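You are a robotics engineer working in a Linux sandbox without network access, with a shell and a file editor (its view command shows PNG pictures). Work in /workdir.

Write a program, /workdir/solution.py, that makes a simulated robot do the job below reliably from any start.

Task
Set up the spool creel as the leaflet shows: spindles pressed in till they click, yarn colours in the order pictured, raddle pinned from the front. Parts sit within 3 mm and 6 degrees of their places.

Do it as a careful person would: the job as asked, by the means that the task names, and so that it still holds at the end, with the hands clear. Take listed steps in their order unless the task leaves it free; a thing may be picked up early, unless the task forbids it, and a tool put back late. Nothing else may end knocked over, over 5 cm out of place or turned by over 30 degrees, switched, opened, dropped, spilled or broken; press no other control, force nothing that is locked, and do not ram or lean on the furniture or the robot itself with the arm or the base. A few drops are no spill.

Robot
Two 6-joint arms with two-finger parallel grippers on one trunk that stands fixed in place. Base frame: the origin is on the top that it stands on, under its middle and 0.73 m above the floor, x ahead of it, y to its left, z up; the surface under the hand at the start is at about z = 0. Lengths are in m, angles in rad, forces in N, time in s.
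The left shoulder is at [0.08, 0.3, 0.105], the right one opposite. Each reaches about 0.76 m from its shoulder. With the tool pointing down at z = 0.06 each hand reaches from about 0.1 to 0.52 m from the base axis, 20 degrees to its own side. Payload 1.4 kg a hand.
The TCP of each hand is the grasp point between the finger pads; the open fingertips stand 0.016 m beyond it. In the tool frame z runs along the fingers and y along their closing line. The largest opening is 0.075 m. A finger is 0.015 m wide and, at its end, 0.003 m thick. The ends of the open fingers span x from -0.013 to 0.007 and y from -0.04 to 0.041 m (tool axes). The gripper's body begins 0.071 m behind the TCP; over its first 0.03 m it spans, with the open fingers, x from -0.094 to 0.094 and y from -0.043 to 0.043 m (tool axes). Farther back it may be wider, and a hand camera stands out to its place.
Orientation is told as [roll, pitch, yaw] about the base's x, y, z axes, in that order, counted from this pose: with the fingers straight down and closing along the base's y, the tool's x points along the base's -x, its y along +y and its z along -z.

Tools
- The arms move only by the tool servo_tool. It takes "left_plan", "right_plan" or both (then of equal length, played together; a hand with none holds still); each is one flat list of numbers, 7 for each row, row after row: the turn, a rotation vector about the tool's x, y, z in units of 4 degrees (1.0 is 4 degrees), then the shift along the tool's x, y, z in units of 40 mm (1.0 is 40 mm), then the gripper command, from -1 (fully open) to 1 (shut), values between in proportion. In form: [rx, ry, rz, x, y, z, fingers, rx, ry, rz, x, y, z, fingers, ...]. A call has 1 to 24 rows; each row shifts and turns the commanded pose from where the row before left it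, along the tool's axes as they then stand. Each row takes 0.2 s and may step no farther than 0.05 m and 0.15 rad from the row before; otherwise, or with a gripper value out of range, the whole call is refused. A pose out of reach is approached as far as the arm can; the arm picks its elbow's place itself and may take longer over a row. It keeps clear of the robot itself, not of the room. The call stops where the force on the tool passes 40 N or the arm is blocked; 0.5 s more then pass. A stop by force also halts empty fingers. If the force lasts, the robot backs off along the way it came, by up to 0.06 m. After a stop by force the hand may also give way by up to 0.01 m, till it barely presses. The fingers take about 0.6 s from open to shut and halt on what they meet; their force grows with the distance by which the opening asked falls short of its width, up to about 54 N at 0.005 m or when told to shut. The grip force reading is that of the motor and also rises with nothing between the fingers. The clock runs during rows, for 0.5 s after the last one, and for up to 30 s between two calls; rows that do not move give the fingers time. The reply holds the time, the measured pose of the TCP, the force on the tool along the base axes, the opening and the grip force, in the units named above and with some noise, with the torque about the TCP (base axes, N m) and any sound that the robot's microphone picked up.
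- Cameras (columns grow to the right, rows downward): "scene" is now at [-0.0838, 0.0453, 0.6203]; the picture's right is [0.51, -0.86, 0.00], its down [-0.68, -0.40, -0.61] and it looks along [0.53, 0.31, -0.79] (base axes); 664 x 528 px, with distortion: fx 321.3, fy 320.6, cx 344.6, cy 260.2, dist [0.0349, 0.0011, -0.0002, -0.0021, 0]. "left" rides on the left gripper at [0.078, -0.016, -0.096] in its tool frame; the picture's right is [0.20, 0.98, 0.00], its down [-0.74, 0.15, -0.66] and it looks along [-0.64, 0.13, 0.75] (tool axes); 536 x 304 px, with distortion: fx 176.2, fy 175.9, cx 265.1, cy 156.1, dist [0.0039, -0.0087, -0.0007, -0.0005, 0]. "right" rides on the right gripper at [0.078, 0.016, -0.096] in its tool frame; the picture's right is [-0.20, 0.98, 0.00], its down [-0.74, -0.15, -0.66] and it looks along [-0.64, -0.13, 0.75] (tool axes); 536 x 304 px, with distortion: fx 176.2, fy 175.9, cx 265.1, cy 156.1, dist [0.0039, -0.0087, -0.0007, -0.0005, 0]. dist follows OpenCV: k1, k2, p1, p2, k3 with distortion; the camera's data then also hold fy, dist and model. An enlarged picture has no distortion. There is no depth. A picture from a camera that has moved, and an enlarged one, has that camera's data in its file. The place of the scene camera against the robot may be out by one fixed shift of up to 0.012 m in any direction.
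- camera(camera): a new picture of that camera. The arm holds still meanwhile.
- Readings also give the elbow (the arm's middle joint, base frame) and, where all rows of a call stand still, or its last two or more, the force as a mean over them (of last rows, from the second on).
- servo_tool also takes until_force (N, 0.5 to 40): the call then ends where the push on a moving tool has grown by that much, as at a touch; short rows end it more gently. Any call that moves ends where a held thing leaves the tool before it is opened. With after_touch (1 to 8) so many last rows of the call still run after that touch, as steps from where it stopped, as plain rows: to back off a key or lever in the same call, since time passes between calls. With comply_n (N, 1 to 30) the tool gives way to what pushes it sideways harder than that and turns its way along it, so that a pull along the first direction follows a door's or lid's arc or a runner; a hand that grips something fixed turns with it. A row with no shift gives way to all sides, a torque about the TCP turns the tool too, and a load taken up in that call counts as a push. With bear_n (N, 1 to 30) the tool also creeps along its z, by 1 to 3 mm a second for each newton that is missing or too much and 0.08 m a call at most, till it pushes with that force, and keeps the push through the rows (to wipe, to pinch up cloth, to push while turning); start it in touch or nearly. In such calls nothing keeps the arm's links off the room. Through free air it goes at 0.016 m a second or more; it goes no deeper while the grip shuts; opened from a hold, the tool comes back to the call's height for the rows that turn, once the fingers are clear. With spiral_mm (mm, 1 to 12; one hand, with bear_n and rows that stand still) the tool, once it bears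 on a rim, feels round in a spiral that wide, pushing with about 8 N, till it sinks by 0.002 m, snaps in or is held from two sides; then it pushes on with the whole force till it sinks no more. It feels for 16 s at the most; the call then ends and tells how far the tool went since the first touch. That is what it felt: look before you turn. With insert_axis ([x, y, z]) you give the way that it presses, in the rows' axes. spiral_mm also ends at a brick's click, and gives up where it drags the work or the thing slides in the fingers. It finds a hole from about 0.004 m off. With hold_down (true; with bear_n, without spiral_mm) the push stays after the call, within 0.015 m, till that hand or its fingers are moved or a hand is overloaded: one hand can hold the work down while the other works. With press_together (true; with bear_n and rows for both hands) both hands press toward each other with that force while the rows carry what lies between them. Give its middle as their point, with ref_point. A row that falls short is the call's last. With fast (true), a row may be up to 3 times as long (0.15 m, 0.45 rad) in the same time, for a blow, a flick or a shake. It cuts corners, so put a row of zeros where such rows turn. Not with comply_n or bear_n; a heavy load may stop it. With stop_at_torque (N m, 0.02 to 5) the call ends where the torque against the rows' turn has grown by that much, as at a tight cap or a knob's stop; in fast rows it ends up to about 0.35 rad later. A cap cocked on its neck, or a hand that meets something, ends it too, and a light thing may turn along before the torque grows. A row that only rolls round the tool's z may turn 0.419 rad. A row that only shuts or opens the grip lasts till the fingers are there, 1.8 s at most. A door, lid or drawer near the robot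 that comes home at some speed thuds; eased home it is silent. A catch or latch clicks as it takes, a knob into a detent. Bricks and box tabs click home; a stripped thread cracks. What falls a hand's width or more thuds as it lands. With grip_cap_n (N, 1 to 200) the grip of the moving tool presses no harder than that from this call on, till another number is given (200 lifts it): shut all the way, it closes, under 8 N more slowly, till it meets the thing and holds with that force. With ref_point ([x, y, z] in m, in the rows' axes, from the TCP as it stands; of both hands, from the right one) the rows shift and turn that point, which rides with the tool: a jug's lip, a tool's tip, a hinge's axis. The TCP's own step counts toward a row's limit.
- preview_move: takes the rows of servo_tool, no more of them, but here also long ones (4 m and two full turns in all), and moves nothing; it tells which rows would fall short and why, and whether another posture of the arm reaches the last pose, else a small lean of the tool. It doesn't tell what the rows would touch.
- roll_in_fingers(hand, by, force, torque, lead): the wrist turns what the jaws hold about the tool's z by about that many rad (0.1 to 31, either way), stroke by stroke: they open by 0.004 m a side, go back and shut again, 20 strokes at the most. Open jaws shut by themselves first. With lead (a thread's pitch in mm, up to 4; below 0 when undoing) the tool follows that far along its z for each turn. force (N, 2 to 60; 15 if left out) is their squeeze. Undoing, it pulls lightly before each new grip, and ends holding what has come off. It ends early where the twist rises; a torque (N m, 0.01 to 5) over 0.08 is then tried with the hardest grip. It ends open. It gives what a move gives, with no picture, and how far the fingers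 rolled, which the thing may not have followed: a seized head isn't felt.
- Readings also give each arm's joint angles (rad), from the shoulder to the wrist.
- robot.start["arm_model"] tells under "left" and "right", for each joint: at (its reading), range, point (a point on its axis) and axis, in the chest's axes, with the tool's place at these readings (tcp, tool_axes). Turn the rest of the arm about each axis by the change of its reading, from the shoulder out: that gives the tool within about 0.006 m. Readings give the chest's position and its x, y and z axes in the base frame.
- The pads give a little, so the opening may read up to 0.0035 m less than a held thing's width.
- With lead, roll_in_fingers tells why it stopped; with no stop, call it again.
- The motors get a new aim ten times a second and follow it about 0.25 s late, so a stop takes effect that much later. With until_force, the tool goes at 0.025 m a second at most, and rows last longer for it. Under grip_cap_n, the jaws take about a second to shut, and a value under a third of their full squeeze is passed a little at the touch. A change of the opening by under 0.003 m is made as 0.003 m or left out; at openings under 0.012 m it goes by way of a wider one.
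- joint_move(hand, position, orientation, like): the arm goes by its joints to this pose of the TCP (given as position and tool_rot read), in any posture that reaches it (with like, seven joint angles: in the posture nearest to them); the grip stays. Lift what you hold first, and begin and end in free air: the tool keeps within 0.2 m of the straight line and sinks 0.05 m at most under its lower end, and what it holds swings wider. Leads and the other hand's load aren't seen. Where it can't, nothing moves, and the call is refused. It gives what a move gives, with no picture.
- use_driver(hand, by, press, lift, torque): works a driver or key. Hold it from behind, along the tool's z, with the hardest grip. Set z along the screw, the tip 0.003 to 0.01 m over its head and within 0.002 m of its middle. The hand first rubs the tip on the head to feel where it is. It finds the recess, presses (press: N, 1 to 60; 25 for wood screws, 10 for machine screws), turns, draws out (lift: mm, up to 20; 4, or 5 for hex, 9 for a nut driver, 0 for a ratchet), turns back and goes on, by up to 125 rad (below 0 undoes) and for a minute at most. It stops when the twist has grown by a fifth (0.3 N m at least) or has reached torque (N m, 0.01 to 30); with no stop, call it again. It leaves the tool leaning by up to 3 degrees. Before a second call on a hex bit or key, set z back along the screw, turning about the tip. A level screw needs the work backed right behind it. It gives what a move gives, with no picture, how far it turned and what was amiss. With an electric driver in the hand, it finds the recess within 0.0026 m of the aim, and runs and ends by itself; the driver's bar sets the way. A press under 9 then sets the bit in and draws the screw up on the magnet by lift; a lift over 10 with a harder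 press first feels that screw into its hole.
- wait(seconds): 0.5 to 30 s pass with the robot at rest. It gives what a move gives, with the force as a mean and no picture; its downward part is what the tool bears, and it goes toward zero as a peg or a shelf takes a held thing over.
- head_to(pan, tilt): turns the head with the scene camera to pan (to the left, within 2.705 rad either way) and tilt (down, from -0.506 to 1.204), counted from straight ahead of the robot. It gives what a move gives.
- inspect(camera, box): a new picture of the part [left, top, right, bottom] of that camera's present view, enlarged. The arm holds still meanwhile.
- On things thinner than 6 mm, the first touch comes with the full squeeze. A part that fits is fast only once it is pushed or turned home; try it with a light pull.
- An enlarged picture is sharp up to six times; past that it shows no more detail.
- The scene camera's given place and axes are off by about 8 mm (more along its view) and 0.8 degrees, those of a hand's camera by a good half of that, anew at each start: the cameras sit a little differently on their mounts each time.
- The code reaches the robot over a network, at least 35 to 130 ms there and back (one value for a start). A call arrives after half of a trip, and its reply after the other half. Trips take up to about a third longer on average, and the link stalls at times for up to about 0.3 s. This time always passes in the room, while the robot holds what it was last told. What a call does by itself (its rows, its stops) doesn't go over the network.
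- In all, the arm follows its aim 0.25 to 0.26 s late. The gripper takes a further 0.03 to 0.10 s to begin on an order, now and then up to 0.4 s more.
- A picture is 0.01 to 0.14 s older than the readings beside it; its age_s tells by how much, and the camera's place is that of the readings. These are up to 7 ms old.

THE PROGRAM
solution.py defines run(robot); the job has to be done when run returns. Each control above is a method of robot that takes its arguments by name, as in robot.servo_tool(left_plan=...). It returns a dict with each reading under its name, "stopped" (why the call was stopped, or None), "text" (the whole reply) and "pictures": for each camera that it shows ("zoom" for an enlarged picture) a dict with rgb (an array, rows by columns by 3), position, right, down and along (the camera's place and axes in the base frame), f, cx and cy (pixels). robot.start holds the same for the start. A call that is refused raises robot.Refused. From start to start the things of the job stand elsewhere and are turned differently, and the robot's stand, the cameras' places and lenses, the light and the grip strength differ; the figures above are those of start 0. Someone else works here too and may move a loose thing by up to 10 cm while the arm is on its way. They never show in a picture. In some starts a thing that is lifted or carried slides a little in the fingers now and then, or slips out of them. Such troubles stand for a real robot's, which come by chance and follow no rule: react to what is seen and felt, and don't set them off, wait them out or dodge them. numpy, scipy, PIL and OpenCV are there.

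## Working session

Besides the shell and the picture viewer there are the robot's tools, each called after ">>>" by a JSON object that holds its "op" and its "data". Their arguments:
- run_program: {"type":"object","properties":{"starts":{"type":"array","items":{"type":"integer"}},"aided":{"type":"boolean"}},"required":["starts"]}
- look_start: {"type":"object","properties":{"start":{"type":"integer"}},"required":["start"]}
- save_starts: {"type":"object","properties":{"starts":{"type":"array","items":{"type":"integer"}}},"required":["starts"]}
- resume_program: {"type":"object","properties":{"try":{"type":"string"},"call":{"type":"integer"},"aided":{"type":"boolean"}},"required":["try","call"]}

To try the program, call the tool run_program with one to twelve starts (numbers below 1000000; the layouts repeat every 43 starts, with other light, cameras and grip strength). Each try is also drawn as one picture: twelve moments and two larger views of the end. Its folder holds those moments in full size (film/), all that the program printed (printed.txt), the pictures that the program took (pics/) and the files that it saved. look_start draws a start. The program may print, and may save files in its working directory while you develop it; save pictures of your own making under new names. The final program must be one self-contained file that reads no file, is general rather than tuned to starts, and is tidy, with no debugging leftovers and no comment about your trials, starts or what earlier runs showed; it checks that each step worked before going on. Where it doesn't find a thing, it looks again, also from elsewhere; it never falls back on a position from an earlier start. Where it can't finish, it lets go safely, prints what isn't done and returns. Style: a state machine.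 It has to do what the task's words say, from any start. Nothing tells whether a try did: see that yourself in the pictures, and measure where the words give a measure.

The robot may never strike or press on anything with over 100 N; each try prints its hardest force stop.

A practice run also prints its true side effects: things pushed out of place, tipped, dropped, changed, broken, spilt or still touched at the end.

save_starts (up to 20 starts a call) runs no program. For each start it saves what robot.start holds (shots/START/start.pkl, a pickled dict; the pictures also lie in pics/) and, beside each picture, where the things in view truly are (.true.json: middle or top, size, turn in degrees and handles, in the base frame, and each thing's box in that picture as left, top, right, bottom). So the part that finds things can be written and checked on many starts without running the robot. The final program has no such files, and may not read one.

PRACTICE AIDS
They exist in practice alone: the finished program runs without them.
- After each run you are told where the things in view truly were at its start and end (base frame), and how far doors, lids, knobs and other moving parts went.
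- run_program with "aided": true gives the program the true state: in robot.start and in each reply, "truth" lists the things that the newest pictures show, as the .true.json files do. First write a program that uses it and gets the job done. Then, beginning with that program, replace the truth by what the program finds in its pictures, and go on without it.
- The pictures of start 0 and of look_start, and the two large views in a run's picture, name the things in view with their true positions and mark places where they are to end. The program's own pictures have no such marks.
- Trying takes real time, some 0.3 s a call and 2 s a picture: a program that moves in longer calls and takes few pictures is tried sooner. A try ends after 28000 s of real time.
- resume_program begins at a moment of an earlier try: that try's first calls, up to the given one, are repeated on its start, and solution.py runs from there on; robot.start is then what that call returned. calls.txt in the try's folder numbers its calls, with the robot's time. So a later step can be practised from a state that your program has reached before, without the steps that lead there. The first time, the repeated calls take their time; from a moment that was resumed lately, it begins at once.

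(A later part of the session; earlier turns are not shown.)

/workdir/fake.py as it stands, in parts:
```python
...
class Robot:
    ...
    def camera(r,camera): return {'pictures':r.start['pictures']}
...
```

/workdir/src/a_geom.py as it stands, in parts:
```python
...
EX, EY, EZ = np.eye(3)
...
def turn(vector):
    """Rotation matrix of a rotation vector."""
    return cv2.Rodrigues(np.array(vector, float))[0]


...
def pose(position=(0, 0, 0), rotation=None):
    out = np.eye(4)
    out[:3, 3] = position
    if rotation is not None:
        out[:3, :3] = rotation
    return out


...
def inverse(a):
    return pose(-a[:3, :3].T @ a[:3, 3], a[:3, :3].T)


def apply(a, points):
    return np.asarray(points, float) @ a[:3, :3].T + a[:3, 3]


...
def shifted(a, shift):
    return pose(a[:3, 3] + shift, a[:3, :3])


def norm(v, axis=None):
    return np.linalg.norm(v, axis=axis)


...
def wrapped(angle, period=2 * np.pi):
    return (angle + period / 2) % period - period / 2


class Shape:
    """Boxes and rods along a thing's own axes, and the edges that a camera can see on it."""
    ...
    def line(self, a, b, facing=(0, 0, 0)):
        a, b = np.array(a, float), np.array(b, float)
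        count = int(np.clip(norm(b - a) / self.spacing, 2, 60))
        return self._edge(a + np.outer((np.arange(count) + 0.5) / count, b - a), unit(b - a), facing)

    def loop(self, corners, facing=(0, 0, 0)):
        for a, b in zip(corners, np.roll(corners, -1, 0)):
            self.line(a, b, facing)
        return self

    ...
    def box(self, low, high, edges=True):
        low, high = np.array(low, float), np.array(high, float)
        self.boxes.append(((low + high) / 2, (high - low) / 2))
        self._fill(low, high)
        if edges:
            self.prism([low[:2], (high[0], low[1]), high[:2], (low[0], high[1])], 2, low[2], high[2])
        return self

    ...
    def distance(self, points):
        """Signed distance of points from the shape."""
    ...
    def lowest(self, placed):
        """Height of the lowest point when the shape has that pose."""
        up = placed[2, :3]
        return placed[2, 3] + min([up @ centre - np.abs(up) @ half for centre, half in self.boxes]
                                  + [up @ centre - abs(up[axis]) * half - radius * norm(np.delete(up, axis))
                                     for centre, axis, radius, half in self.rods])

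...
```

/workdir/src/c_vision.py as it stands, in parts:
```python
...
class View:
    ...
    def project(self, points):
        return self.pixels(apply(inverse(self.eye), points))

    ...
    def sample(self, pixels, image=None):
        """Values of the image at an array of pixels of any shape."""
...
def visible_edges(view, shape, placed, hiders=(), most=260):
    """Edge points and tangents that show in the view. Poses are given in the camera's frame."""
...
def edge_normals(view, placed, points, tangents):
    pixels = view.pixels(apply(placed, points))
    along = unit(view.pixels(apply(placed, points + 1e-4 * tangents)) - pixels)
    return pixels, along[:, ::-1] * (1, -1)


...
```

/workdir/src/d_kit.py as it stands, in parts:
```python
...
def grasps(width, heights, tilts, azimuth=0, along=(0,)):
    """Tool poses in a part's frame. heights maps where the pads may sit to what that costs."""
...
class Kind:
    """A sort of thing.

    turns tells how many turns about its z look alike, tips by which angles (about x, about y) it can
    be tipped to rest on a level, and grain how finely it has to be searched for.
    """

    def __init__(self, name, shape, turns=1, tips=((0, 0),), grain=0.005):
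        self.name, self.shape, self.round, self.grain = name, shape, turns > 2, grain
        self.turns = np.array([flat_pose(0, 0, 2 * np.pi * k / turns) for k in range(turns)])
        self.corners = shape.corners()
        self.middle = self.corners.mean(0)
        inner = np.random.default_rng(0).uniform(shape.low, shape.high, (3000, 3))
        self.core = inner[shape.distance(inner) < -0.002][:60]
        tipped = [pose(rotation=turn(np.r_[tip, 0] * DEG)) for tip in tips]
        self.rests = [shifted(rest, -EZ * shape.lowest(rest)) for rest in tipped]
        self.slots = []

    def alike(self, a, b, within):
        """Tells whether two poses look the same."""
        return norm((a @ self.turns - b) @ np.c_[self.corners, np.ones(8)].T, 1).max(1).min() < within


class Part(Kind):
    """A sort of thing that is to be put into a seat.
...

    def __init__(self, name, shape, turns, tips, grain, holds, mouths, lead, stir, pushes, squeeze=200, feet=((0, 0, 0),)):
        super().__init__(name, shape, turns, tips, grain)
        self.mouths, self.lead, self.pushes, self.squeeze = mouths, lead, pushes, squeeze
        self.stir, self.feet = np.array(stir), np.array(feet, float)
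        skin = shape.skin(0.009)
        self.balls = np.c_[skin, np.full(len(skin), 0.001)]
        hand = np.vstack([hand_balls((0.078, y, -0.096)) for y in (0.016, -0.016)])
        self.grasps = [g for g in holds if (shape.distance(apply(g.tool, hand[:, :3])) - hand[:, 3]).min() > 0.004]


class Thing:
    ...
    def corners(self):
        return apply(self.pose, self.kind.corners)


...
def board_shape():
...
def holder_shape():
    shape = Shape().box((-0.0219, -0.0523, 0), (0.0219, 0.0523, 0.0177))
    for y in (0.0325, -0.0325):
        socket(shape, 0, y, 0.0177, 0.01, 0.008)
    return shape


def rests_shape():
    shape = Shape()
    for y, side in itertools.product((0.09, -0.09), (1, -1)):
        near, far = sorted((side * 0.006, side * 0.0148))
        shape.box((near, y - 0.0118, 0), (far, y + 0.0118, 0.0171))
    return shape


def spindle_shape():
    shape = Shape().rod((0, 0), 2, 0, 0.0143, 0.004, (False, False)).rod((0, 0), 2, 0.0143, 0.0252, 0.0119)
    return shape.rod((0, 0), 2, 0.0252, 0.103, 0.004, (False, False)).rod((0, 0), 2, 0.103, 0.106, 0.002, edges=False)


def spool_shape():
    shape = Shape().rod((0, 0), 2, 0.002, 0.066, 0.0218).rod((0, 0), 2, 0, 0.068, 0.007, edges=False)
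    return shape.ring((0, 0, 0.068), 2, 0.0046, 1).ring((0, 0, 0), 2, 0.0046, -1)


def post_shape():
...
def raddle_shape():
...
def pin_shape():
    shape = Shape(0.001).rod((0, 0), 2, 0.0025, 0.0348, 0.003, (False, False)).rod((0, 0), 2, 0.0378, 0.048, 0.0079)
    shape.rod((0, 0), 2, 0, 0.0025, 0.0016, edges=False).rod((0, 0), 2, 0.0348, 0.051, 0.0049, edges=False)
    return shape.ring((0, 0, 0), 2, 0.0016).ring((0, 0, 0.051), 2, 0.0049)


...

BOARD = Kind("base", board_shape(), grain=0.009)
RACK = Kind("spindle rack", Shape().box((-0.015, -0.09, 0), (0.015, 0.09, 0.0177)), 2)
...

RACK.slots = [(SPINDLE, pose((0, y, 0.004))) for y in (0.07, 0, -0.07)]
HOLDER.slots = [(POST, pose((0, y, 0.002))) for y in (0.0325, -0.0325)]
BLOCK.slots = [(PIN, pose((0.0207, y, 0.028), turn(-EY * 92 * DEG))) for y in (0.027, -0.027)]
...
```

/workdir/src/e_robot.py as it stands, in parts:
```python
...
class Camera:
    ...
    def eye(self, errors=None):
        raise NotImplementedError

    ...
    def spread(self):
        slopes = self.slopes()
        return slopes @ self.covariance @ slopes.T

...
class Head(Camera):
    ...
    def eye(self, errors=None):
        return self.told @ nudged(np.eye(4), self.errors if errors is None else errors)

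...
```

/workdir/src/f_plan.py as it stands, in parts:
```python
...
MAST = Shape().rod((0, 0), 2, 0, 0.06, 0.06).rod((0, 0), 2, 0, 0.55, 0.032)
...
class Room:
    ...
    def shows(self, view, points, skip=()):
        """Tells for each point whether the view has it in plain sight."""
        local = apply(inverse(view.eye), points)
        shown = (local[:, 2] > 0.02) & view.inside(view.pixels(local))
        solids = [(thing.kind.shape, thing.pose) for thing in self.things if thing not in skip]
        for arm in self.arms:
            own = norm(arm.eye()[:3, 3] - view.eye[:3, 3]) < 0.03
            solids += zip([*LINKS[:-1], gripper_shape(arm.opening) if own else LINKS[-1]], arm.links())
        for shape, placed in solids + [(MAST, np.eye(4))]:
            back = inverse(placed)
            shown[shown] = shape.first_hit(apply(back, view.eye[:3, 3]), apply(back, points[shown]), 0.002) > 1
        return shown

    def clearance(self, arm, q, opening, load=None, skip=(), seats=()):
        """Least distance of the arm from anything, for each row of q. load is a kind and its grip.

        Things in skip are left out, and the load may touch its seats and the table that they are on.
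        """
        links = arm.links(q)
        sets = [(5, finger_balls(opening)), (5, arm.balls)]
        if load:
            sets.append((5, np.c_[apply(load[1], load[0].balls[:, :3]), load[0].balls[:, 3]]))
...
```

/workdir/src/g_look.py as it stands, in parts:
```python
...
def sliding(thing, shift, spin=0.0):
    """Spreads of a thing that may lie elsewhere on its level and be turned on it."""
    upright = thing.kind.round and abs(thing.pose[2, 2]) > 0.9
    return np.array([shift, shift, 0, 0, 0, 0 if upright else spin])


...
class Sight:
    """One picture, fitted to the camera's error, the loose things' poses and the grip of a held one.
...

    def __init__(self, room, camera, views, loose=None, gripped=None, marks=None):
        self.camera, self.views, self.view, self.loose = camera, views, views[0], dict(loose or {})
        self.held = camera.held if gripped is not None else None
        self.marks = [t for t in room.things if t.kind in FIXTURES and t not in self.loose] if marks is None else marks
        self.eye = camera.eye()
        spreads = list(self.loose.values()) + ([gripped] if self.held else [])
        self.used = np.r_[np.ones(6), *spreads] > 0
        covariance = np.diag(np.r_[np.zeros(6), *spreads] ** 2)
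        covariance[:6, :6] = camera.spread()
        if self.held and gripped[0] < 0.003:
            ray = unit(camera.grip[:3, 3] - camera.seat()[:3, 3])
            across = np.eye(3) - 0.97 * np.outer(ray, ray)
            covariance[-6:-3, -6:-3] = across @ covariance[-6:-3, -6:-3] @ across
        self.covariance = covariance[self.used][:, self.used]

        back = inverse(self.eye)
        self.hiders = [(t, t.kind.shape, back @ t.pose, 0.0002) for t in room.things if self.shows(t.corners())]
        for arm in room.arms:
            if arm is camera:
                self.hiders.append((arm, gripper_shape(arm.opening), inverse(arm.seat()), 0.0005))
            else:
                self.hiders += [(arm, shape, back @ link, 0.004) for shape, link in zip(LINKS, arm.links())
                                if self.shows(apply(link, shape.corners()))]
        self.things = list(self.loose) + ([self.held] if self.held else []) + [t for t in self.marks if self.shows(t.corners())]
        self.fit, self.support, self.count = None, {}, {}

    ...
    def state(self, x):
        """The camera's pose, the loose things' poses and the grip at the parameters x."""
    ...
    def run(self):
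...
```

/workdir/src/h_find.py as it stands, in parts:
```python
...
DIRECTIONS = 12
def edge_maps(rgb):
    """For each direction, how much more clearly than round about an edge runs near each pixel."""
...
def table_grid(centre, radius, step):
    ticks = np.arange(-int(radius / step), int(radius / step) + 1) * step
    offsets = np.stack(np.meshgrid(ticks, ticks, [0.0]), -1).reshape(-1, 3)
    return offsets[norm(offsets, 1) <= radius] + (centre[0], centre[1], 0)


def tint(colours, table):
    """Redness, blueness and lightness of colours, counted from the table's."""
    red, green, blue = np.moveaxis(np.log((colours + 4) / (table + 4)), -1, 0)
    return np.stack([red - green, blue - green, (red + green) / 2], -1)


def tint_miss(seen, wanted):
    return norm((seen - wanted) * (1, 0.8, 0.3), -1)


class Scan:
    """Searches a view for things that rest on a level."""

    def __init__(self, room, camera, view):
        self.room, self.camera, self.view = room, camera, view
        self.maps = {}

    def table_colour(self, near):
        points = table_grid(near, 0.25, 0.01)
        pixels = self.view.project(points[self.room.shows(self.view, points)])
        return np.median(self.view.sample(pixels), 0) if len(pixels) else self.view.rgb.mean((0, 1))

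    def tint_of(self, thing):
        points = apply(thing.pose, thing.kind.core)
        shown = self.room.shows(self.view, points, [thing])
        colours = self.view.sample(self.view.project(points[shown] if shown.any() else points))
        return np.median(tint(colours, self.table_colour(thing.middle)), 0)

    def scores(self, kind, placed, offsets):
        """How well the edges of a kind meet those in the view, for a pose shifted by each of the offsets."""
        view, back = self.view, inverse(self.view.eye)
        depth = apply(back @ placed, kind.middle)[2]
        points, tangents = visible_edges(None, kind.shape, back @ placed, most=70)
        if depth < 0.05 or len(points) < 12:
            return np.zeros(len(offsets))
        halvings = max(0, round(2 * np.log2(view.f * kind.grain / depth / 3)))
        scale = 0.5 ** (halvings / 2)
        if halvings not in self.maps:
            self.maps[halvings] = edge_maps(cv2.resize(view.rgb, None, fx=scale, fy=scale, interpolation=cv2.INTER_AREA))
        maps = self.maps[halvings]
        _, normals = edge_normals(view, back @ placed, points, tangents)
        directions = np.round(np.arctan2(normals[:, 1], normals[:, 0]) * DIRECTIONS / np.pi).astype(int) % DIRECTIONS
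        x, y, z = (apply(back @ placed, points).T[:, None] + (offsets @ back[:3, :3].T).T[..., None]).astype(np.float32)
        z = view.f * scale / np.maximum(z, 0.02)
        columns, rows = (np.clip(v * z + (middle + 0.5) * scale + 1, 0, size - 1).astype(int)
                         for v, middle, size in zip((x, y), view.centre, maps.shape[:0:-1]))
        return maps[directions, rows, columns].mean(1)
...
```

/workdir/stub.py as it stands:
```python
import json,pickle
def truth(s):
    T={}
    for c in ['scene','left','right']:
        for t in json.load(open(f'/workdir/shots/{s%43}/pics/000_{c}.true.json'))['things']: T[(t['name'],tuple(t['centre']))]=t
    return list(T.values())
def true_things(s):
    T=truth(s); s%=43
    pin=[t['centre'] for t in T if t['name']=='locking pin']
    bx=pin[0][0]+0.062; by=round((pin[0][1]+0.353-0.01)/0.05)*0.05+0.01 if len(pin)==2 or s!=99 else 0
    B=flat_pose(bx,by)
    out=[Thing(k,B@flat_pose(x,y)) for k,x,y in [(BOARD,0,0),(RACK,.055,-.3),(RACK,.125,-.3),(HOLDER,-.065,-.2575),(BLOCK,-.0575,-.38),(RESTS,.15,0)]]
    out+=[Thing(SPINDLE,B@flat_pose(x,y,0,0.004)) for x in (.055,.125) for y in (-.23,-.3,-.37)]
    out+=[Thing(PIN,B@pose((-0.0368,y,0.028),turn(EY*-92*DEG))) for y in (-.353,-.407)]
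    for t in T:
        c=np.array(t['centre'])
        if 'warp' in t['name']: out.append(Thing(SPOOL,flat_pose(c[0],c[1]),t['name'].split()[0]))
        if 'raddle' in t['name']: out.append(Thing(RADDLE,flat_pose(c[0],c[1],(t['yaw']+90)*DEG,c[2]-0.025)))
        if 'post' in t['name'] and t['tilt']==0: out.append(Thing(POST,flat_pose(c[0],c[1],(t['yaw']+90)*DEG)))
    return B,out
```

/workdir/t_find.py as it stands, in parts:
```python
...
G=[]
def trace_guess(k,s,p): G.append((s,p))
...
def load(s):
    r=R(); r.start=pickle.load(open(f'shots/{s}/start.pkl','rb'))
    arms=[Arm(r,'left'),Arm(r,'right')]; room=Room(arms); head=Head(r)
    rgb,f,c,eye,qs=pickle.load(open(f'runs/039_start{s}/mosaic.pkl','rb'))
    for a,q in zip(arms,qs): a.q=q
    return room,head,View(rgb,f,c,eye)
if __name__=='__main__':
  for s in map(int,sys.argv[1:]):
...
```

View /workdir/view/a.png

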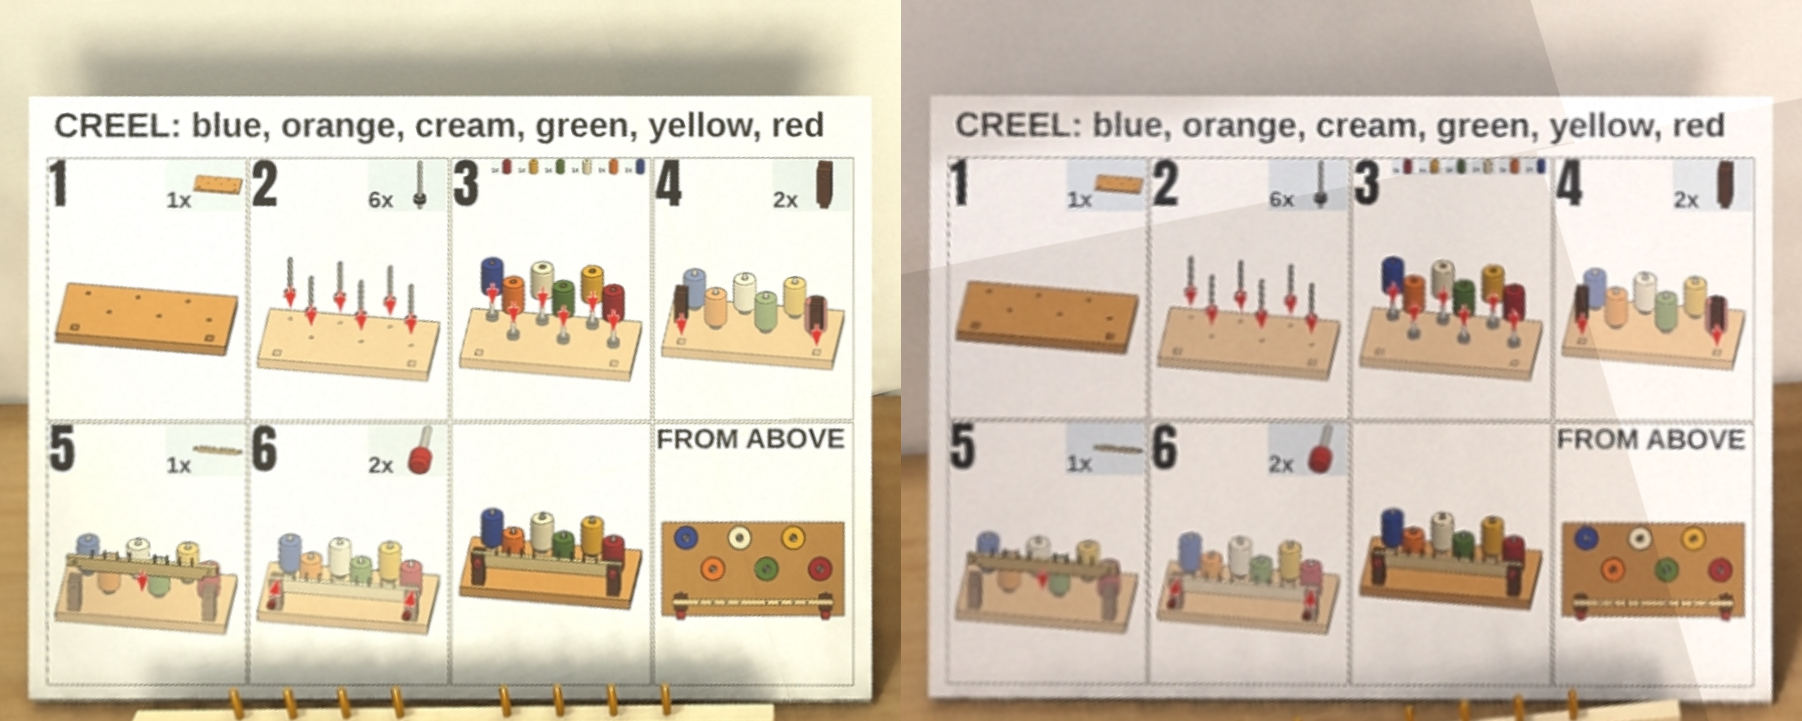

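```bash
cd /workdir; python3 - <<'E'
p='src/d_kit.py'; s=open(p).read()
s=s.replace('''    turns tells how many turns about its z look alike, tips by which angles (about x, about y) it can
    be tipped to rest on a level, and grain how finely it has to be searched for.
    """

    def __init__(self, name, shape, turns=1, tips=((0, 0),), grain=0.005):
        self.name, self.shape, self.round, self.grain = name, shape, turns > 2, grain
''','''    tints are the colours that it shows, turns tells how many turns about its z look alike, tips by which
    angles (about x, about y) it is tipped when it rests on a level, and grain how finely it is searched for.
    """

    def __init__(self, name, shape, tints, turns=1, tips=((0, 0),), grain=0.005):
        self.name, self.shape, self.tints, self.round, self.grain = name, shape, np.array(tints), turns > 2, grain
''')
s=s.replace('''def __init__(self, name, shape, turns, tips, grain, holds''','''def __init__(self, name, shape, tints, turns, tips, grain, holds''')
s=s.replace('''super().__init__(name, shape, turns, tips, grain)''','''super().__init__(name, shape, tints, turns, tips, grain)''')
s=s.replace("inner[shape.distance(inner) < -0.002][:60]","inner[shape.distance(inner) < -0.0015][:60]")
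s=s.replace('''def spindle_shape():''','''def leaflet_shape():
    shape = Shape(0.004).box((0, -0.2105, 0), (0.004, 0.2105, 0.302), False)
    shape.loop([(0, -0.2105, 0), (0, 0.2105, 0), (0, 0.2105, 0.302), (0, -0.2105, 0.302)])
    for y in (-0.101, 0, 0.101):
        shape.line((0, y, 0.0075), (0, y, 0.271))
    for z in (0.1395, 0.271):
        shape.line((0, -0.2, z), (0, 0.2, z))
    return shape.loop(on_leaflet(np.array([(1, 1), (-1, 1), (-1, -1), (1, -1)]) * (0.087, 0.17)))


def on_leaflet(points):
    """Where the leaflet's view from above shows points of the base."""
    return (0, -0.1514, 0.0655) + 0.267 * np.c_[np.zeros(len(points)), points[:, ::-1]]


def spindle_shape():''')
a=s.index('BOARD = Kind(')
s=s[:a]+'''# Tints are redness, blueness and lightness: logarithms of ratios, counted from the table's colour.
PAPER, PALE_WOOD = (-0.26, 0.5, 0.4), (-0.12, 0.19, 0.15)
YARNS = {"blue": (-0.5, 1.0, -1.05), "orange": (0.36, -0.5, 0), "cream": (-0.14, 0.26, 0.05), "green": (-0.43, -0.3, -0.55),
         "yellow": (0.06, -0.8, 0), "red": (1.03, 0.46, -0.9), "pink": (0.3, 0.68, -0.15), "purple": (0.3, 1.1, -1.0)}

BOARD = Kind("base", board_shape(), [(0.01, -0.03, 0.27)], grain=0.009)
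LEAFLET = Kind("leaflet", leaflet_shape(), [PAPER], 1, [(0, 30)], 0.009)
RACK = Kind("spindle rack", Shape().box((-0.015, -0.09, 0), (0.015, 0.09, 0.0177)), [PALE_WOOD], 2)
HOLDER = Kind("post holder", holder_shape(), [PALE_WOOD], 2)
BLOCK = Kind("pin block", Shape().box((-0.0124, -0.0449, 0), (0.0124, 0.0449, 0.0396)), [PALE_WOOD])
RESTS = Kind("raddle rests", rests_shape(), [(-0.09, 0.13, -0.2)], 2, grain=0.004)

SPINDLE = Part("spindle", spindle_shape(), [(-0.2, 0.38, -0.9), (-0.08, 0.21, 0)], 24, [(0, 95.8)], 0.004,
               grasps(0.008, {0.058: 0, 0.07: 0.15, 0.085: 0.4, 0.097: 0.8}, range(0, 76, 15)),
               mouths=(0.014,), lead=0.001, stir=(0.0018, 0.0018, 0), pushes=(14, 22, 29, 34))
SPOOL = Part("spool", spool_shape(), list(YARNS.values()), 24, [(0, 0), (0, 90)], 0.005,
             grasps(0.044, {0.04: 0, 0.052: 0.1}, range(-30, 76, 15)),
             mouths=(0.08,), lead=0.003, stir=(0.0015, 0.0015, 0), pushes=(3,), squeeze=25)
POST = Part("post", post_shape(), [(0.25, -0.06, -0.7)], 2, [(0, 0), (0, 90), (90, 0)], 0.004,
            grasps(0.024, {0.048: 0}, range(-60, 76, 15)) + grasps(0.03, {0.055: 0, 0.075: 0.15}, range(-60, 76, 15), 90),
            mouths=(0.016,), lead=0.002, stir=(0.0015, 0.0015, 0), pushes=(12,))
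RADDLE = Part("raddle", raddle_shape(), [(-0.1, 0.13, 0.2)], 2, [(0, 0), (0, 90)], 0.006,
              grasps(0.01, {0.02: 0}, range(-45, 46, 15), 90, (0, 0.037, -0.037, 0.062, -0.062)),
              mouths=(0.0236, 0.009), lead=0.002, stir=(0.0015, 0.002, 0.01), pushes=(8,), feet=((0, 0.135, 0), (0, -0.135, 0)))
PIN = Part("pin", pin_shape(), [(0.65, 0.33, -0.2)], 24, [(0, 82.1)], 0.003,
           grasps(0.016, {0.0505: 0, 0.0525: 0.3, 0.055: 0.8}, range(-60, 31, 10)) + grasps(0.016, {0.048: 0, 0.051: 0.5}, range(60, 121, 10)),
           mouths=(0.0348,), lead=0.0015, stir=(0.0015, 0.0015, 0), pushes=(4, 8))
'''+s[s.index('\nRACK.slots'):]
open(p,'w').write(s)

p='src/h_find.py'; s=open(p).read()
a=s.index('def tint_miss')
s=s[:a]+'''def tint_miss(seen, wanted):
    """How far tints are from each of the wanted ones, where 1 is as far as light and shade can take them."""
    return norm((seen[..., None, :] - wanted) * (1, 0.7, 0.22), -1) / (0.1 + 0.25 * norm(wanted[:, :2], 1))


def yarn_of(seen):
    return list(YARNS)[tint_miss(seen, SPOOL.tints).argmin()]


class Scan:
    """Searches a view, round about a point of the table, for things that rest on a level."""

    def __init__(self, room, camera, view, centre, radius):
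        self.room, self.camera, self.view, self.centre, self.radius = room, camera, view, centre, radius
        self.edges, self.likeness = {}, {}
        points = table_grid(centre, max(radius, 0.2), 0.015)
        colours = view.sample(view.project(points[room.shows(view, points)]))
        wooden = colours[(colours[:, 0] > 1.1 * colours[:, 1]) & (colours[:, 1] > 1.25 * colours[:, 2])]
        self.table = np.median(wooden, 0) if len(wooden) else view.rgb.mean((0, 1))

    def tints_at(self, points):
        return tint(self.view.sample(self.view.project(points)), self.table)

    def tints_of(self, thing):
        points = apply(thing.pose, thing.kind.core)
        shown = self.room.shows(self.view, points, [thing])
        return self.tints_at(points[shown] if shown.any() else points)

    def scores(self, kind, placed, offsets):
        """How well a kind's edges and colours meet those in the view, for a pose shifted by each of the offsets."""
        view, back = self.view, inverse(self.view.eye)
        depth = apply(back @ placed, kind.middle)[2]
        points, tangents = visible_edges(None, kind.shape, back @ placed, most=70)
        if depth < 0.05 or len(points) < 12:
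            return np.zeros(len(offsets))
        scale = 0.5 ** (max(0, round(2 * np.log2(view.f * kind.grain / depth / 3))) / 2)
        if (scale, kind) not in self.likeness:
            small = cv2.resize(view.rgb, None, fx=scale, fy=scale, interpolation=cv2.INTER_AREA)
            self.edges[scale] = self.edges[scale] if scale in self.edges else edge_maps(small)
            self.likeness[scale, kind] = np.pad(np.exp(-tint_miss(tint(small.astype(np.float32), self.table), kind.tints).min(-1) ** 2), 1)

        def cells(points):
            x, y, z = (apply(back @ placed, points).T[:, None] + (offsets @ back[:3, :3].T).T[..., None]).astype(np.float32)
            z = view.f * scale / np.maximum(z, 0.02)
            return tuple(np.clip(v * z + (middle + 0.5) * scale + 1, 0, size - 1).astype(int)
                         for v, middle, size in zip((y, x), view.centre[::-1], self.edges[scale].shape[1:]))

        _, normals = edge_normals(view, back @ placed, points, tangents)
        directions = np.round(np.arctan2(normals[:, 1], normals[:, 0]) * DIRECTIONS / np.pi).astype(int) % DIRECTIONS
        return self.edges[scale][(directions, *cells(points))].mean(1) * np.sqrt(self.likeness[scale, kind][cells(kind.core[:24])].mean(1))

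    def guesses(self, kind, rests, yaws=np.pi):
        """Poses at which a kind may rest, the likeliest first."""
        found, grid = [], table_grid(self.centre, self.radius, kind.grain)
        for rest in rests:
            middle = apply(rest, kind.middle)
            reach = norm(apply(rest, kind.corners)[:, :2] - middle[:2], 1).max()
            ring = table_grid((0, 0), reach * 0.7, reach * 0.3)
            spots = grid[self.room.shows(self.view, grid + EZ * middle[2], [t for t in self.room.things if reach > 0.04])]
            spots = spots[tint_miss(self.tints_at(spots[:, None] + EZ * middle[2] + ring), kind.tints).min((1, 2), initial=9) < 0.7]
            cells = np.unique(np.round(spots / max(0.08, 2 * reach)), axis=0, return_inverse=True)[1].ravel()
            upright = abs(rest[2, 2]) > 0.8
            period = 2 * np.pi / (len(kind.turns) if upright else 1)
            count = 1 if upright and kind.round else int(period * reach / kind.grain / 1.2)
            for yaw, cell in itertools.product(np.arange(count) * period / count, np.unique(cells)):
                if abs(wrapped(yaw, period)) <= yaws:
                    here = spots[cells == cell]
                    placed = pose(here.mean(0), turn(EZ * yaw)) @ shifted(rest, -middle * (1, 1, 0))
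                    scores = self.scores(kind, placed, here - here.mean(0))
                    found += [(scores[k], shifted(placed, here[k] - here.mean(0))) for k in np.argsort(-scores)[:6]]
        chosen = []
        for score, placed in sorted(found, key=lambda entry: -entry[0])[:2000]:
            near = [other for other in chosen if norm(apply(placed, kind.middle) - apply(other, kind.middle)) < 0.025]
            if score > 0.15 and len(near) < 3 and len(chosen) < 30 and not any(kind.alike(placed, other, 2 * kind.grain) for other in near):
                chosen.append(placed)
                trace_guess(kind, score, placed)  #DEV
        return chosen

    def confirm(self, kind, guess):
        """Fits a kind near a guess; returns the thing and how well it shows."""
        thing = Thing(kind, guess)
        if self.room.crowded(thing, 0.006):
            return thing, 0.0
        sight = Sight(self.room, self.camera, [self.view], {thing: sliding(thing, kind.grain, 2 * kind.grain / norm(kind.corners[-1] - kind.middle))}, marks=[], steady=True).run()
        thing.pose = sight.state(sight.fit.x)[1][thing]
        tints = self.tints_of(thing)
        thing.colour = yarn_of(np.median(tints, 0)) if kind is SPOOL else None
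        whole = len(visible_edges(None, kind.shape, inverse(self.view.eye) @ thing.pose)[0])
        alike = (tint_miss(tints, np.array([YARNS[thing.colour]]) if thing.colour else kind.tints).min(1) < 1).mean()
        trace_confirm(thing, sight.support[thing], sight.count[thing] / whole, alike, np.median(tints, 0))  #DEV
        if self.room.crowded(thing, 0.002) or sight.count[thing] < 0.4 * whole:
            return thing, 0.0
        return thing, sight.support[thing] * min(1, 0.4 + alike)
'''
open(p,'w').write(s)

p='src/g_look.py'; s=open(p).read()
s=s.replace("gripped=None, marks=None):\n        self.camera, self.views","gripped=None, marks=None, steady=False):\n        self.camera, self.views")
s=s.replace("        covariance[:6, :6] = camera.spread()\n","        covariance[:6, :6] = camera.spread() * (1e-4 if steady else 1)\n")
open(p,'w').write(s)
p='src/f_plan.py'; s=open(p).read()
s=s.replace('''    def clearance(self''','''    def crowded(self, thing, depth):
        """Tells whether a thing would reach that deep into another one."""
        points = apply(thing.pose, thing.kind.core)
        return any(np.median(np.sort(other.kind.shape.distance(apply(inverse(other.pose), points)))[:9]) < -depth
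                   for other in self.things if other is not thing)

    def clearance(self''',1)
open(p,'w').write(s)
p='t_find.py'; s=open(p).read()
s=s[:s.index("if __name__")]+'''C=[]
def trace_confirm(t,*a): C.append(a)
if __name__=='__main__':
  for s in map(int,sys.argv[1:]):
    room,head,v=load(s); B,T=true_things(s); head.errors,head.covariance=pickle.load(open(f'runs/039_start{s}/head.pkl','rb')); v.eye=head.eye()
    sc=Scan(room,head,v,B[:3,3],0.62)
    for kind,yaws in [(BOARD,0.5),(LEAFLET,0.5),(SPOOL,4),(POST,4),(RADDLE,4),(HOLDER,4),(BLOCK,1.5),(RACK,4),(RESTS,0.5)]:
        t0=time.time(); G.clear()
        gs=sc.guesses(kind,kind.rests,yaws); t1=time.time()
        tr=[t.middle for t in T if t.kind is kind]+[np.array(t['centre']) for t in truth(s) if kind is POST and 'post' in t['name']]
        out=[]; res=[]
        for g,(sc_,_) in zip(gs[:24 if kind is SPOOL else 10],G):
            C.clear(); t,q=sc.confirm(kind,g); res.append((q,t))
            out.append('%.2f/%s%s'%(sc_,'%.2f/%.1f/%.1f'%C[0][:3] if C else '-','*'*any(norm(t.middle-m)<0.006 for m in tr)+(t.colour or '')[:3]+'L'*bool(abs(t.pose[2,2])<.5)))
        for q,t in sorted(res,key=lambda r:-r[0]):
            if q>0.7 and not room.crowded(t,0.002): room.things.append(t); out.append('+')
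        print(s,kind.name,'%.1fs %.1fs'%(t1-t0,time.time()-t1),' '.join(out))
'''
open(p,'w').write(s)
E
python3 t_find.py 7 15
```

```text
7 base 1.4s 0.4s 0.50/0.87/1.0/0.8* 0.36/0.87/1.0/0.8* 0.32/0.87/1.0/0.8* 0.26/0.87/1.0/0.8* 0.24/0.87/1.0/0.8* 0.20/0.30/1.0/0.7 0.18/0.22/1.0/0.8 0.18/0.12/1.0/0.7 0.17/0.28/1.0/0.8 0.17/0.16/1.0/0.8 +
7 leaflet 1.0s 0.4s 0.47/0.79/1.0/0.8 0.40/0.80/1.0/0.8 0.38/0.81/1.0/0.8 0.35/0.81/1.0/0.8 0.32/0.47/1.0/0.7 0.30/0.40/1.0/0.7 0.30/0.33/1.0/0.8 0.28/0.42/1.0/0.8 0.28/0.40/1.0/0.7 0.27/0.35/1.0/0.8 + + + +
7 spool 9.7s 0.5s 0.63/0.87/1.0/0.9*blu 0.61/0.82/1.0/0.9pur 0.60/0.84/1.0/0.9pin 0.57/0.85/1.0/0.8*ora 0.56/0.82/1.0/0.9*yel 0.51/0.72/1.0/0.8*cre 0.50/0.87/0.4/0.9*gre 0.50/0.78/1.0/0.7*red 0.49/0.65/1.0/0.9oraL 0.48/0.65/1.0/0.9oraL 0.47/0.66/1.0/0.9purL 0.47/0.61/1.0/1.0bluL 0.46/0.61/1.0/1.0bluL 0.46/0.66/1.0/1.0purL 0.46/0.65/1.0/1.0creL 0.45/0.47/1.0/1.0creL 0.45/0.47/1.0/0.9creL 0.44/0.58/1.0/0.9yelL 0.44/0.71/0.5/1.0greL 0.44/0.60/1.0/1.0pinL 0.43/0.71/0.5/1.0greL 0.43/0.58/1.0/1.0yelL 0.43/0.47/1.0/0.9creL 0.43/0.65/1.0/0.9creL + + + + + + + +
7 post 5.5s 0.3s 0.40/0.87/1.0/0.8 0.38/0.87/1.0/0.8 0.38/0.87/1.0/0.8 0.31/0.47/1.0/0.6L 0.30/0.47/1.0/0.7L 0.30/0.47/1.0/0.7L 0.27/0.47/1.0/0.7L 0.26/0.45/0.9/0.9 0.25/0.44/1.0/0.7L 0.19/0.42/0.9/0.3L +
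7 raddle 14.5s 0.4s 0.42/0.84/1.0/0.9* 0.34/0.45/1.0/1.0 0.34/0.45/1.0/1.0 0.33/0.44/1.0/1.0 0.33/0.83/1.0/0.8* 0.33/0.84/1.0/0.9* 0.32/0.44/1.0/0.9 0.32/0.44/1.0/0.9 0.31/0.45/1.0/0.9 0.31/0.44/1.0/0.9 +
7 post holder 2.9s 0.3s 0.57/0.89/1.0/0.9* 0.44/0.89/1.0/0.9* 0.37/0.89/1.0/0.9* 0.29/0.54/0.8/0.3 0.29/0.00/0.0/1.0 0.28/0.51/0.8/0.0 0.28/0.39/1.0/0.7 0.28/0.00/0.0/1.0 0.28/0.00/0.0/0.9 0.28/0.47/1.0/0.6 +
7 pin block 2.6s 0.2s 0.50/0.81/1.0/0.7* 0.36/- 0.34/- 0.33/0.41/1.0/0.6 0.31/0.00/0.0/0.4 0.31/0.00/0.0/0.4 0.31/0.00/0.0/0.5 0.30/0.00/0.0/0.9 0.30/0.57/0.9/0.4 0.30/0.00/0.0/0.8 +
7 spindle rack 3.8s 0.3s 0.46/0.78/1.0/0.7* 0.40/0.68/1.0/0.8* 0.36/0.53/0.8/0.9 0.35/0.78/1.0/0.7* 0.34/0.58/0.8/0.8 0.34/0.61/1.0/0.7 0.33/0.53/0.8/0.9 0.33/- 0.33/0.78/1.0/0.7* 0.33/0.57/0.8/0.8 +
7 raddle rests 2.6s 0.3s 0.23/0.36/0.6/0.5* 0.22/0.43/0.6/0.2 0.22/0.39/0.5/0.4 0.22/0.48/0.6/0.5 0.22/0.46/0.8/0.7 0.22/0.47/0.5/0.5 0.22/0.72/0.5/1.0* 0.21/0.43/0.5/0.1 0.21/0.42/0.5/0.1 0.21/0.38/1.0/0.6 +
15 base 1.2s 0.4s 0.67/0.93/1.0/1.0* 0.41/0.93/1.0/1.0* 0.41/0.93/1.0/1.0* 0.27/0.93/1.0/1.0* 0.25/0.38/1.0/1.0 0.23/0.35/1.0/1.0 0.23/0.93/1.0/1.0* 0.21/0.34/1.0/0.9 0.21/0.34/1.0/0.9 0.20/0.26/1.0/0.6 +
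15 leaflet 0.9s 0.4s 0.42/0.80/1.0/0.8 0.38/0.80/1.0/0.8 0.37/0.81/1.0/0.8 0.29/0.80/1.0/0.8 0.28/0.80/1.0/0.8 0.27/0.80/1.0/0.8 0.26/0.80/1.0/0.8 0.25/0.36/1.0/0.9 0.25/0.61/1.0/0.8 0.23/0.42/1.0/0.8 + + + + + + +
15 spool 11.2s 0.5s 0.63/0.88/1.0/0.9*blu 0.63/0.87/1.0/0.9*red 0.62/0.88/1.0/0.9pur 0.59/0.81/1.0/0.8*yel 0.58/0.86/1.0/0.8pin 0.58/0.86/1.0/0.9*gre 0.54/0.85/1.0/0.6ora 0.52/0.74/1.0/0.8*cre 0.50/0.64/1.0/0.9redL 0.49/0.64/1.0/0.9redL 0.49/0.61/1.0/0.9greL 0.48/0.61/1.0/0.9greL 0.47/0.64/1.0/0.9bluL 0.47/0.64/1.0/0.9bluL 0.46/0.59/1.0/0.9purL 0.46/0.59/1.0/0.8purL 0.44/0.64/1.0/0.8pinL 0.42/0.58/1.0/0.6yelL 0.42/0.58/1.0/0.7yelL 0.41/0.64/1.0/0.8pinL 0.39/0.61/1.0/0.9greL 0.39/0.69/0.6/1.0creL 0.38/0.00/0.0/1.0creL 0.38/0.54/1.0/0.9creL + + + + + + + +
15 post 2.8s 0.0s 
15 raddle 12.9s 0.3s 0.35/0.87/1.0/0.9* 0.30/0.87/1.0/0.9* 0.29/0.64/1.0/0.9 0.29/0.55/1.0/1.0 0.28/0.51/1.0/0.8L 0.28/0.00/0.0/0.7 0.28/0.40/1.0/1.0 0.28/0.00/0.0/0.7 0.28/0.30/0.5/0.6 0.27/0.00/0.0/0.8 +
15 post holder 2.7s 0.1s 0.31/0.00/0.0/1.0 0.29/0.00/0.0/1.0 0.28/0.00/0.0/0.9 0.28/0.00/0.0/1.0 0.28/0.00/0.0/1.0 0.28/0.00/0.0/1.0 0.28/0.00/0.0/1.0 0.28/0.00/0.0/0.9 0.27/0.00/0.0/1.0 0.27/0.00/0.0/0.9
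15 pin block 2.4s 0.2s 0.36/0.00/0.0/1.0 0.34/0.00/0.0/0.9 0.33/0.00/0.0/0.9 0.33/0.44/1.0/1.0 0.33/0.00/0.0/1.0 0.33/0.00/0.0/1.0 0.32/0.00/0.4/1.0 0.32/0.00/0.0/1.0 0.32/0.44/1.0/0.9 0.31/0.00/0.4/1.0
15 spindle rack 3.2s 0.3s 0.35/0.56/1.0/1.0 0.35/0.59/1.0/1.0 0.34/0.42/0.7/1.0 0.34/0.62/0.6/0.0 0.33/0.45/0.7/0.9 0.33/0.00/0.0/1.0 0.33/0.54/1.0/1.0 0.32/0.26/0.5/1.0 0.32/0.71/0.5/0.0 0.32/0.72/0.4/0.0
15 raddle rests 2.4s 0.2s 0.33/0.83/0.5/1.0* 0.33/0.83/0.5/1.0* 0.29/0.50/0.7/1.0* 0.26/0.00/0.0/0.9 0.25/0.00/0.0/0.7 0.25/0.00/0.0/0.7 0.23/0.00/0.0/0.6 0.23/- 0.22/0.99/0.1/0.8 0.22/0.00/0.0/0.7 +
```

```bash
cd /workdir; python3 - <<'E'
p='src/h_find.py'; s=open(p).read()
s=s.replace('''    ticks = np.arange(-int(radius / step), int(radius / step) + 1) * step
    offsets = np.stack(np.meshgrid(ticks, ticks, [0.0]), -1).reshape(-1, 3)
    return offsets[norm(offsets, 1) <= radius] + (centre[0], centre[1], 0)
''','''    """A square of points on the table, row by row."""
    ticks = np.arange(-int(radius / step), int(radius / step) + 1) * step
    return np.stack(np.meshgrid(centre[0] + ticks, centre[1] + ticks, [0.0], indexing="ij"), -1)[:, :, 0]
''')
s=s.replace("points = table_grid(centre, max(radius, 0.2), 0.015)","points = table_grid(centre, max(radius, 0.2), 0.015).reshape(-1, 3)")
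a=s.index("            ring = table_grid"); b=s.index("            cells = np.unique")
s=s[:a]+'''            alike = cv2.medianBlur(np.uint8(tint_miss(self.tints_at(grid + EZ * middle[2]), kind.tints).min(-1) < 0.8), 3)
            spots = grid[(cv2.dilate(alike, np.ones((5, 5))) > 0) & (grid[..., 0] > -0.1) | (kind is RESTS)]
            spots = spots[self.room.shows(self.view, spots + EZ * middle[2]) | (reach > 0.1)]
'''+s[b:]
open(p,'w').write(s)
p='src/f_plan.py'; s=open(p).read()
s=s.replace("for shape, placed in solids + [(MAST, np.eye(4))]:","for shape, placed in solids:")
open(p,'w').write(s)
p='src/d_kit.py'; s=open(p).read()
s=s.replace("box((0, -0.2105, 0), (0.004, 0.2105, 0.302), False)","box((0, -0.2105, 0), (0.03, 0.2105, 0.302), False)")
s=s.replace('''        self.rests = [shifted(rest, -EZ * shape.lowest(rest)) for rest in tipped]
''','''        self.rests = [shifted(rest, -EZ * shape.lowest(rest)) for rest in tipped]
''')
s=s.replace("RACK.slots = [","LEAFLET.rests[0][2, 3] = 0.002\nLEAFLET.core[:, 0] = 0.002\nRACK.slots = [")
open(p,'w').write(s)
p='t_find.py'; s=open(p).read()
s=s.replace("gs[:24 if kind is SPOOL else 10]","gs[:12 if kind is SPOOL else 8]").replace("if q>0.7 and","if q>0.68 and").replace("out.append('+')","out.append('+%.2f'%q)")
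s=s.replace("out.append('%.2f/%s%s'%","(q>0.55 or g is gs[0]) and out.append('%.2f/%s%s'%")
open(p,'w').write(s)
E
python3 t_find.py 15 2 5 | cut -c1-260 > /tmp/a.txt & python3 t_find.py 9 32 36 | cut -c1-260 > /tmp/b.txt; wait; cat /tmp/a.txt /tmp/b.txt | sed -E 's/ 0\.[0-9]+\// /g' 
```

```text
9 base 1.4s 0.3s 0.92/1.0/1.0* 0.92/1.0/1.0* 0.92/1.0/1.0* 0.92/1.0/1.0* 0.92/1.0/1.0* +0.92
9 leaflet 0.9s 0.3s 0.86/1.0/0.9 0.86/1.0/0.9 0.86/1.0/0.9 0.86/1.0/0.9 0.86/1.0/0.9 0.86/1.0/0.9 0.60/1.0/0.8 0.82/1.0/0.9 +0.86 +0.86 +0.82
9 spool 10.7s 0.3s 0.85/1.0/0.9*blu 0.81/1.0/1.0pin 0.82/1.0/0.9pur 0.83/1.0/0.9*gre 0.80/1.0/0.6*ora 0.82/1.0/0.8*red 0.72/1.0/0.9*yel 0.67/1.0/0.9*cre +0.85 +0.83 +0.82 +0.82 +0.81 +0.80 +0.72
9 post 1.2s 0.2s 0.86/1.0/1.0* 0.86/1.0/0.7* 0.82/1.0/1.0* 0.86/1.0/0.7* 0.85/1.0/1.0* +0.86 +0.86
9 raddle 8.5s 0.3s 0.87/1.0/0.7* 0.87/1.0/0.8* 0.87/1.0/0.7* +0.87
9 post holder 1.9s 0.2s 0.96/1.0/0.9* 0.96/1.0/0.9* 0.96/1.0/0.9* +0.96
9 pin block 1.7s 0.1s 0.81/1.0/0.9* 0.56/0.9/0.7 0.81/1.0/0.9* 0.58/1.0/1.0 +0.81
9 spindle rack 2.1s 0.2s 0.78/1.0/0.7* 0.80/1.0/0.7* 0.78/1.0/0.7* 0.78/1.0/0.7* 0.62/1.0/0.6 +0.80 +0.78
9 raddle rests 7.4s 0.1s 0.85/0.5/0.5* 0.67/0.7/0.5 +0.77
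32 base 1.4s 0.3s 0.90/1.0/1.0* 0.90/1.0/1.0* 0.90/1.0/1.0* 0.90/1.0/1.0* 0.90/1.0/1.0* +0.90
32 leaflet 1.0s 0.3s 0.81/1.0/0.8 0.83/1.0/0.8 0.82/1.0/0.8 0.56/1.0/0.8 0.83/1.0/0.8 0.81/1.0/0.8 +0.83 +0.81
32 spool 10.3s 0.2s 0.90/1.0/0.9*blu 0.88/1.0/0.9*red 0.85/1.0/0.9pin 0.81/1.0/0.9*yel 0.77/1.0/0.9pur 0.61/1.0/0.9redL 0.61/1.0/0.9redL 0.59/1.0/1.0bluL 0.59/1.0/1.0bluL 0.76/1.0/0.9*cre 0.67/1.0/0.9yelL 
32 post 0.9s 0.2s 0.77/1.0/0.7* 0.92/1.0/0.8 0.92/1.0/0.8 0.78/1.0/0.7* 0.77/1.0/0.7* +0.92 +0.78
32 raddle 7.6s 0.3s 0.84/1.0/0.7* 0.85/1.0/0.7* 0.85/1.0/0.6* 0.61/1.0/0.7 0.58/1.0/0.6 +0.85
32 post holder 1.7s 0.3s 0.94/1.0/0.9* 0.94/1.0/0.9* 0.94/1.0/0.9* +0.94
32 pin block 1.6s 0.2s 0.81/1.0/0.9* 0.81/1.0/0.9* 0.81/1.0/0.9* 0.56/0.9/0.6 +0.81
32 spindle rack 1.7s 0.3s 0.81/1.0/0.7* 0.83/0.9/0.7* 0.70/1.0/0.7* 0.66/0.9/0.6 0.67/1.0/0.7 0.59/0.8/0.7 0.83/0.9/0.8* +0.83 +0.81
32 raddle rests 6.9s 0.2s 0.87/0.8/0.5* 0.87/0.8/0.5* 0.75/0.6/0.6 +0.82
36 base 1.0s 0.3s 0.90/1.0/1.0* 0.89/1.0/1.0* 0.90/1.0/1.0* 0.89/1.0/1.0* +0.90
36 leaflet 0.8s 0.3s 0.81/1.0/0.8 0.81/1.0/0.8 0.81/1.0/0.8 +0.81 +0.81
36 spool 6.9s 0.2s 0.82/1.0/1.0pur 0.81/0.6/1.0*ora 0.84/1.0/1.0*red 0.75/1.0/0.9*yel 0.76/1.0/0.8pin 0.82/1.0/0.9*blu 0.76/1.0/0.9*cre 0.57/1.0/1.0redL 0.61/1.0/0.9yelL 0.57/1.0/1.0purL 0.57/1.0/1.0purL 0
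36 post 0.4s 0.2s 0.89/1.0/0.9* 0.89/1.0/0.9* 0.89/1.0/0.9* +0.89
36 raddle 7.9s 0.4s 0.78/1.0/1.0* 0.78/1.0/1.0* 0.77/1.0/0.9* +0.78
36 post holder 1.1s 0.3s 0.94/1.0/0.9* 0.94/1.0/0.9* 0.94/1.0/0.9* +0.94
36 pin block 1.1s 0.2s 0.84/1.0/0.9* 0.84/1.0/0.9* 0.84/1.0/0.9* 0.58/1.0/0.6 +0.84
36 spindle rack 1.2s 0.4s 0.80/1.0/0.7* 0.70/1.0/0.8* 0.59/1.0/0.8* 0.80/1.0/0.8* 0.58/1.0/0.6 0.70/1.0/0.8* 0.80/1.0/0.8* +0.80 +0.70
36 raddle rests 8.9s 0.2s 0.71/0.5/1.0* +0.71
```

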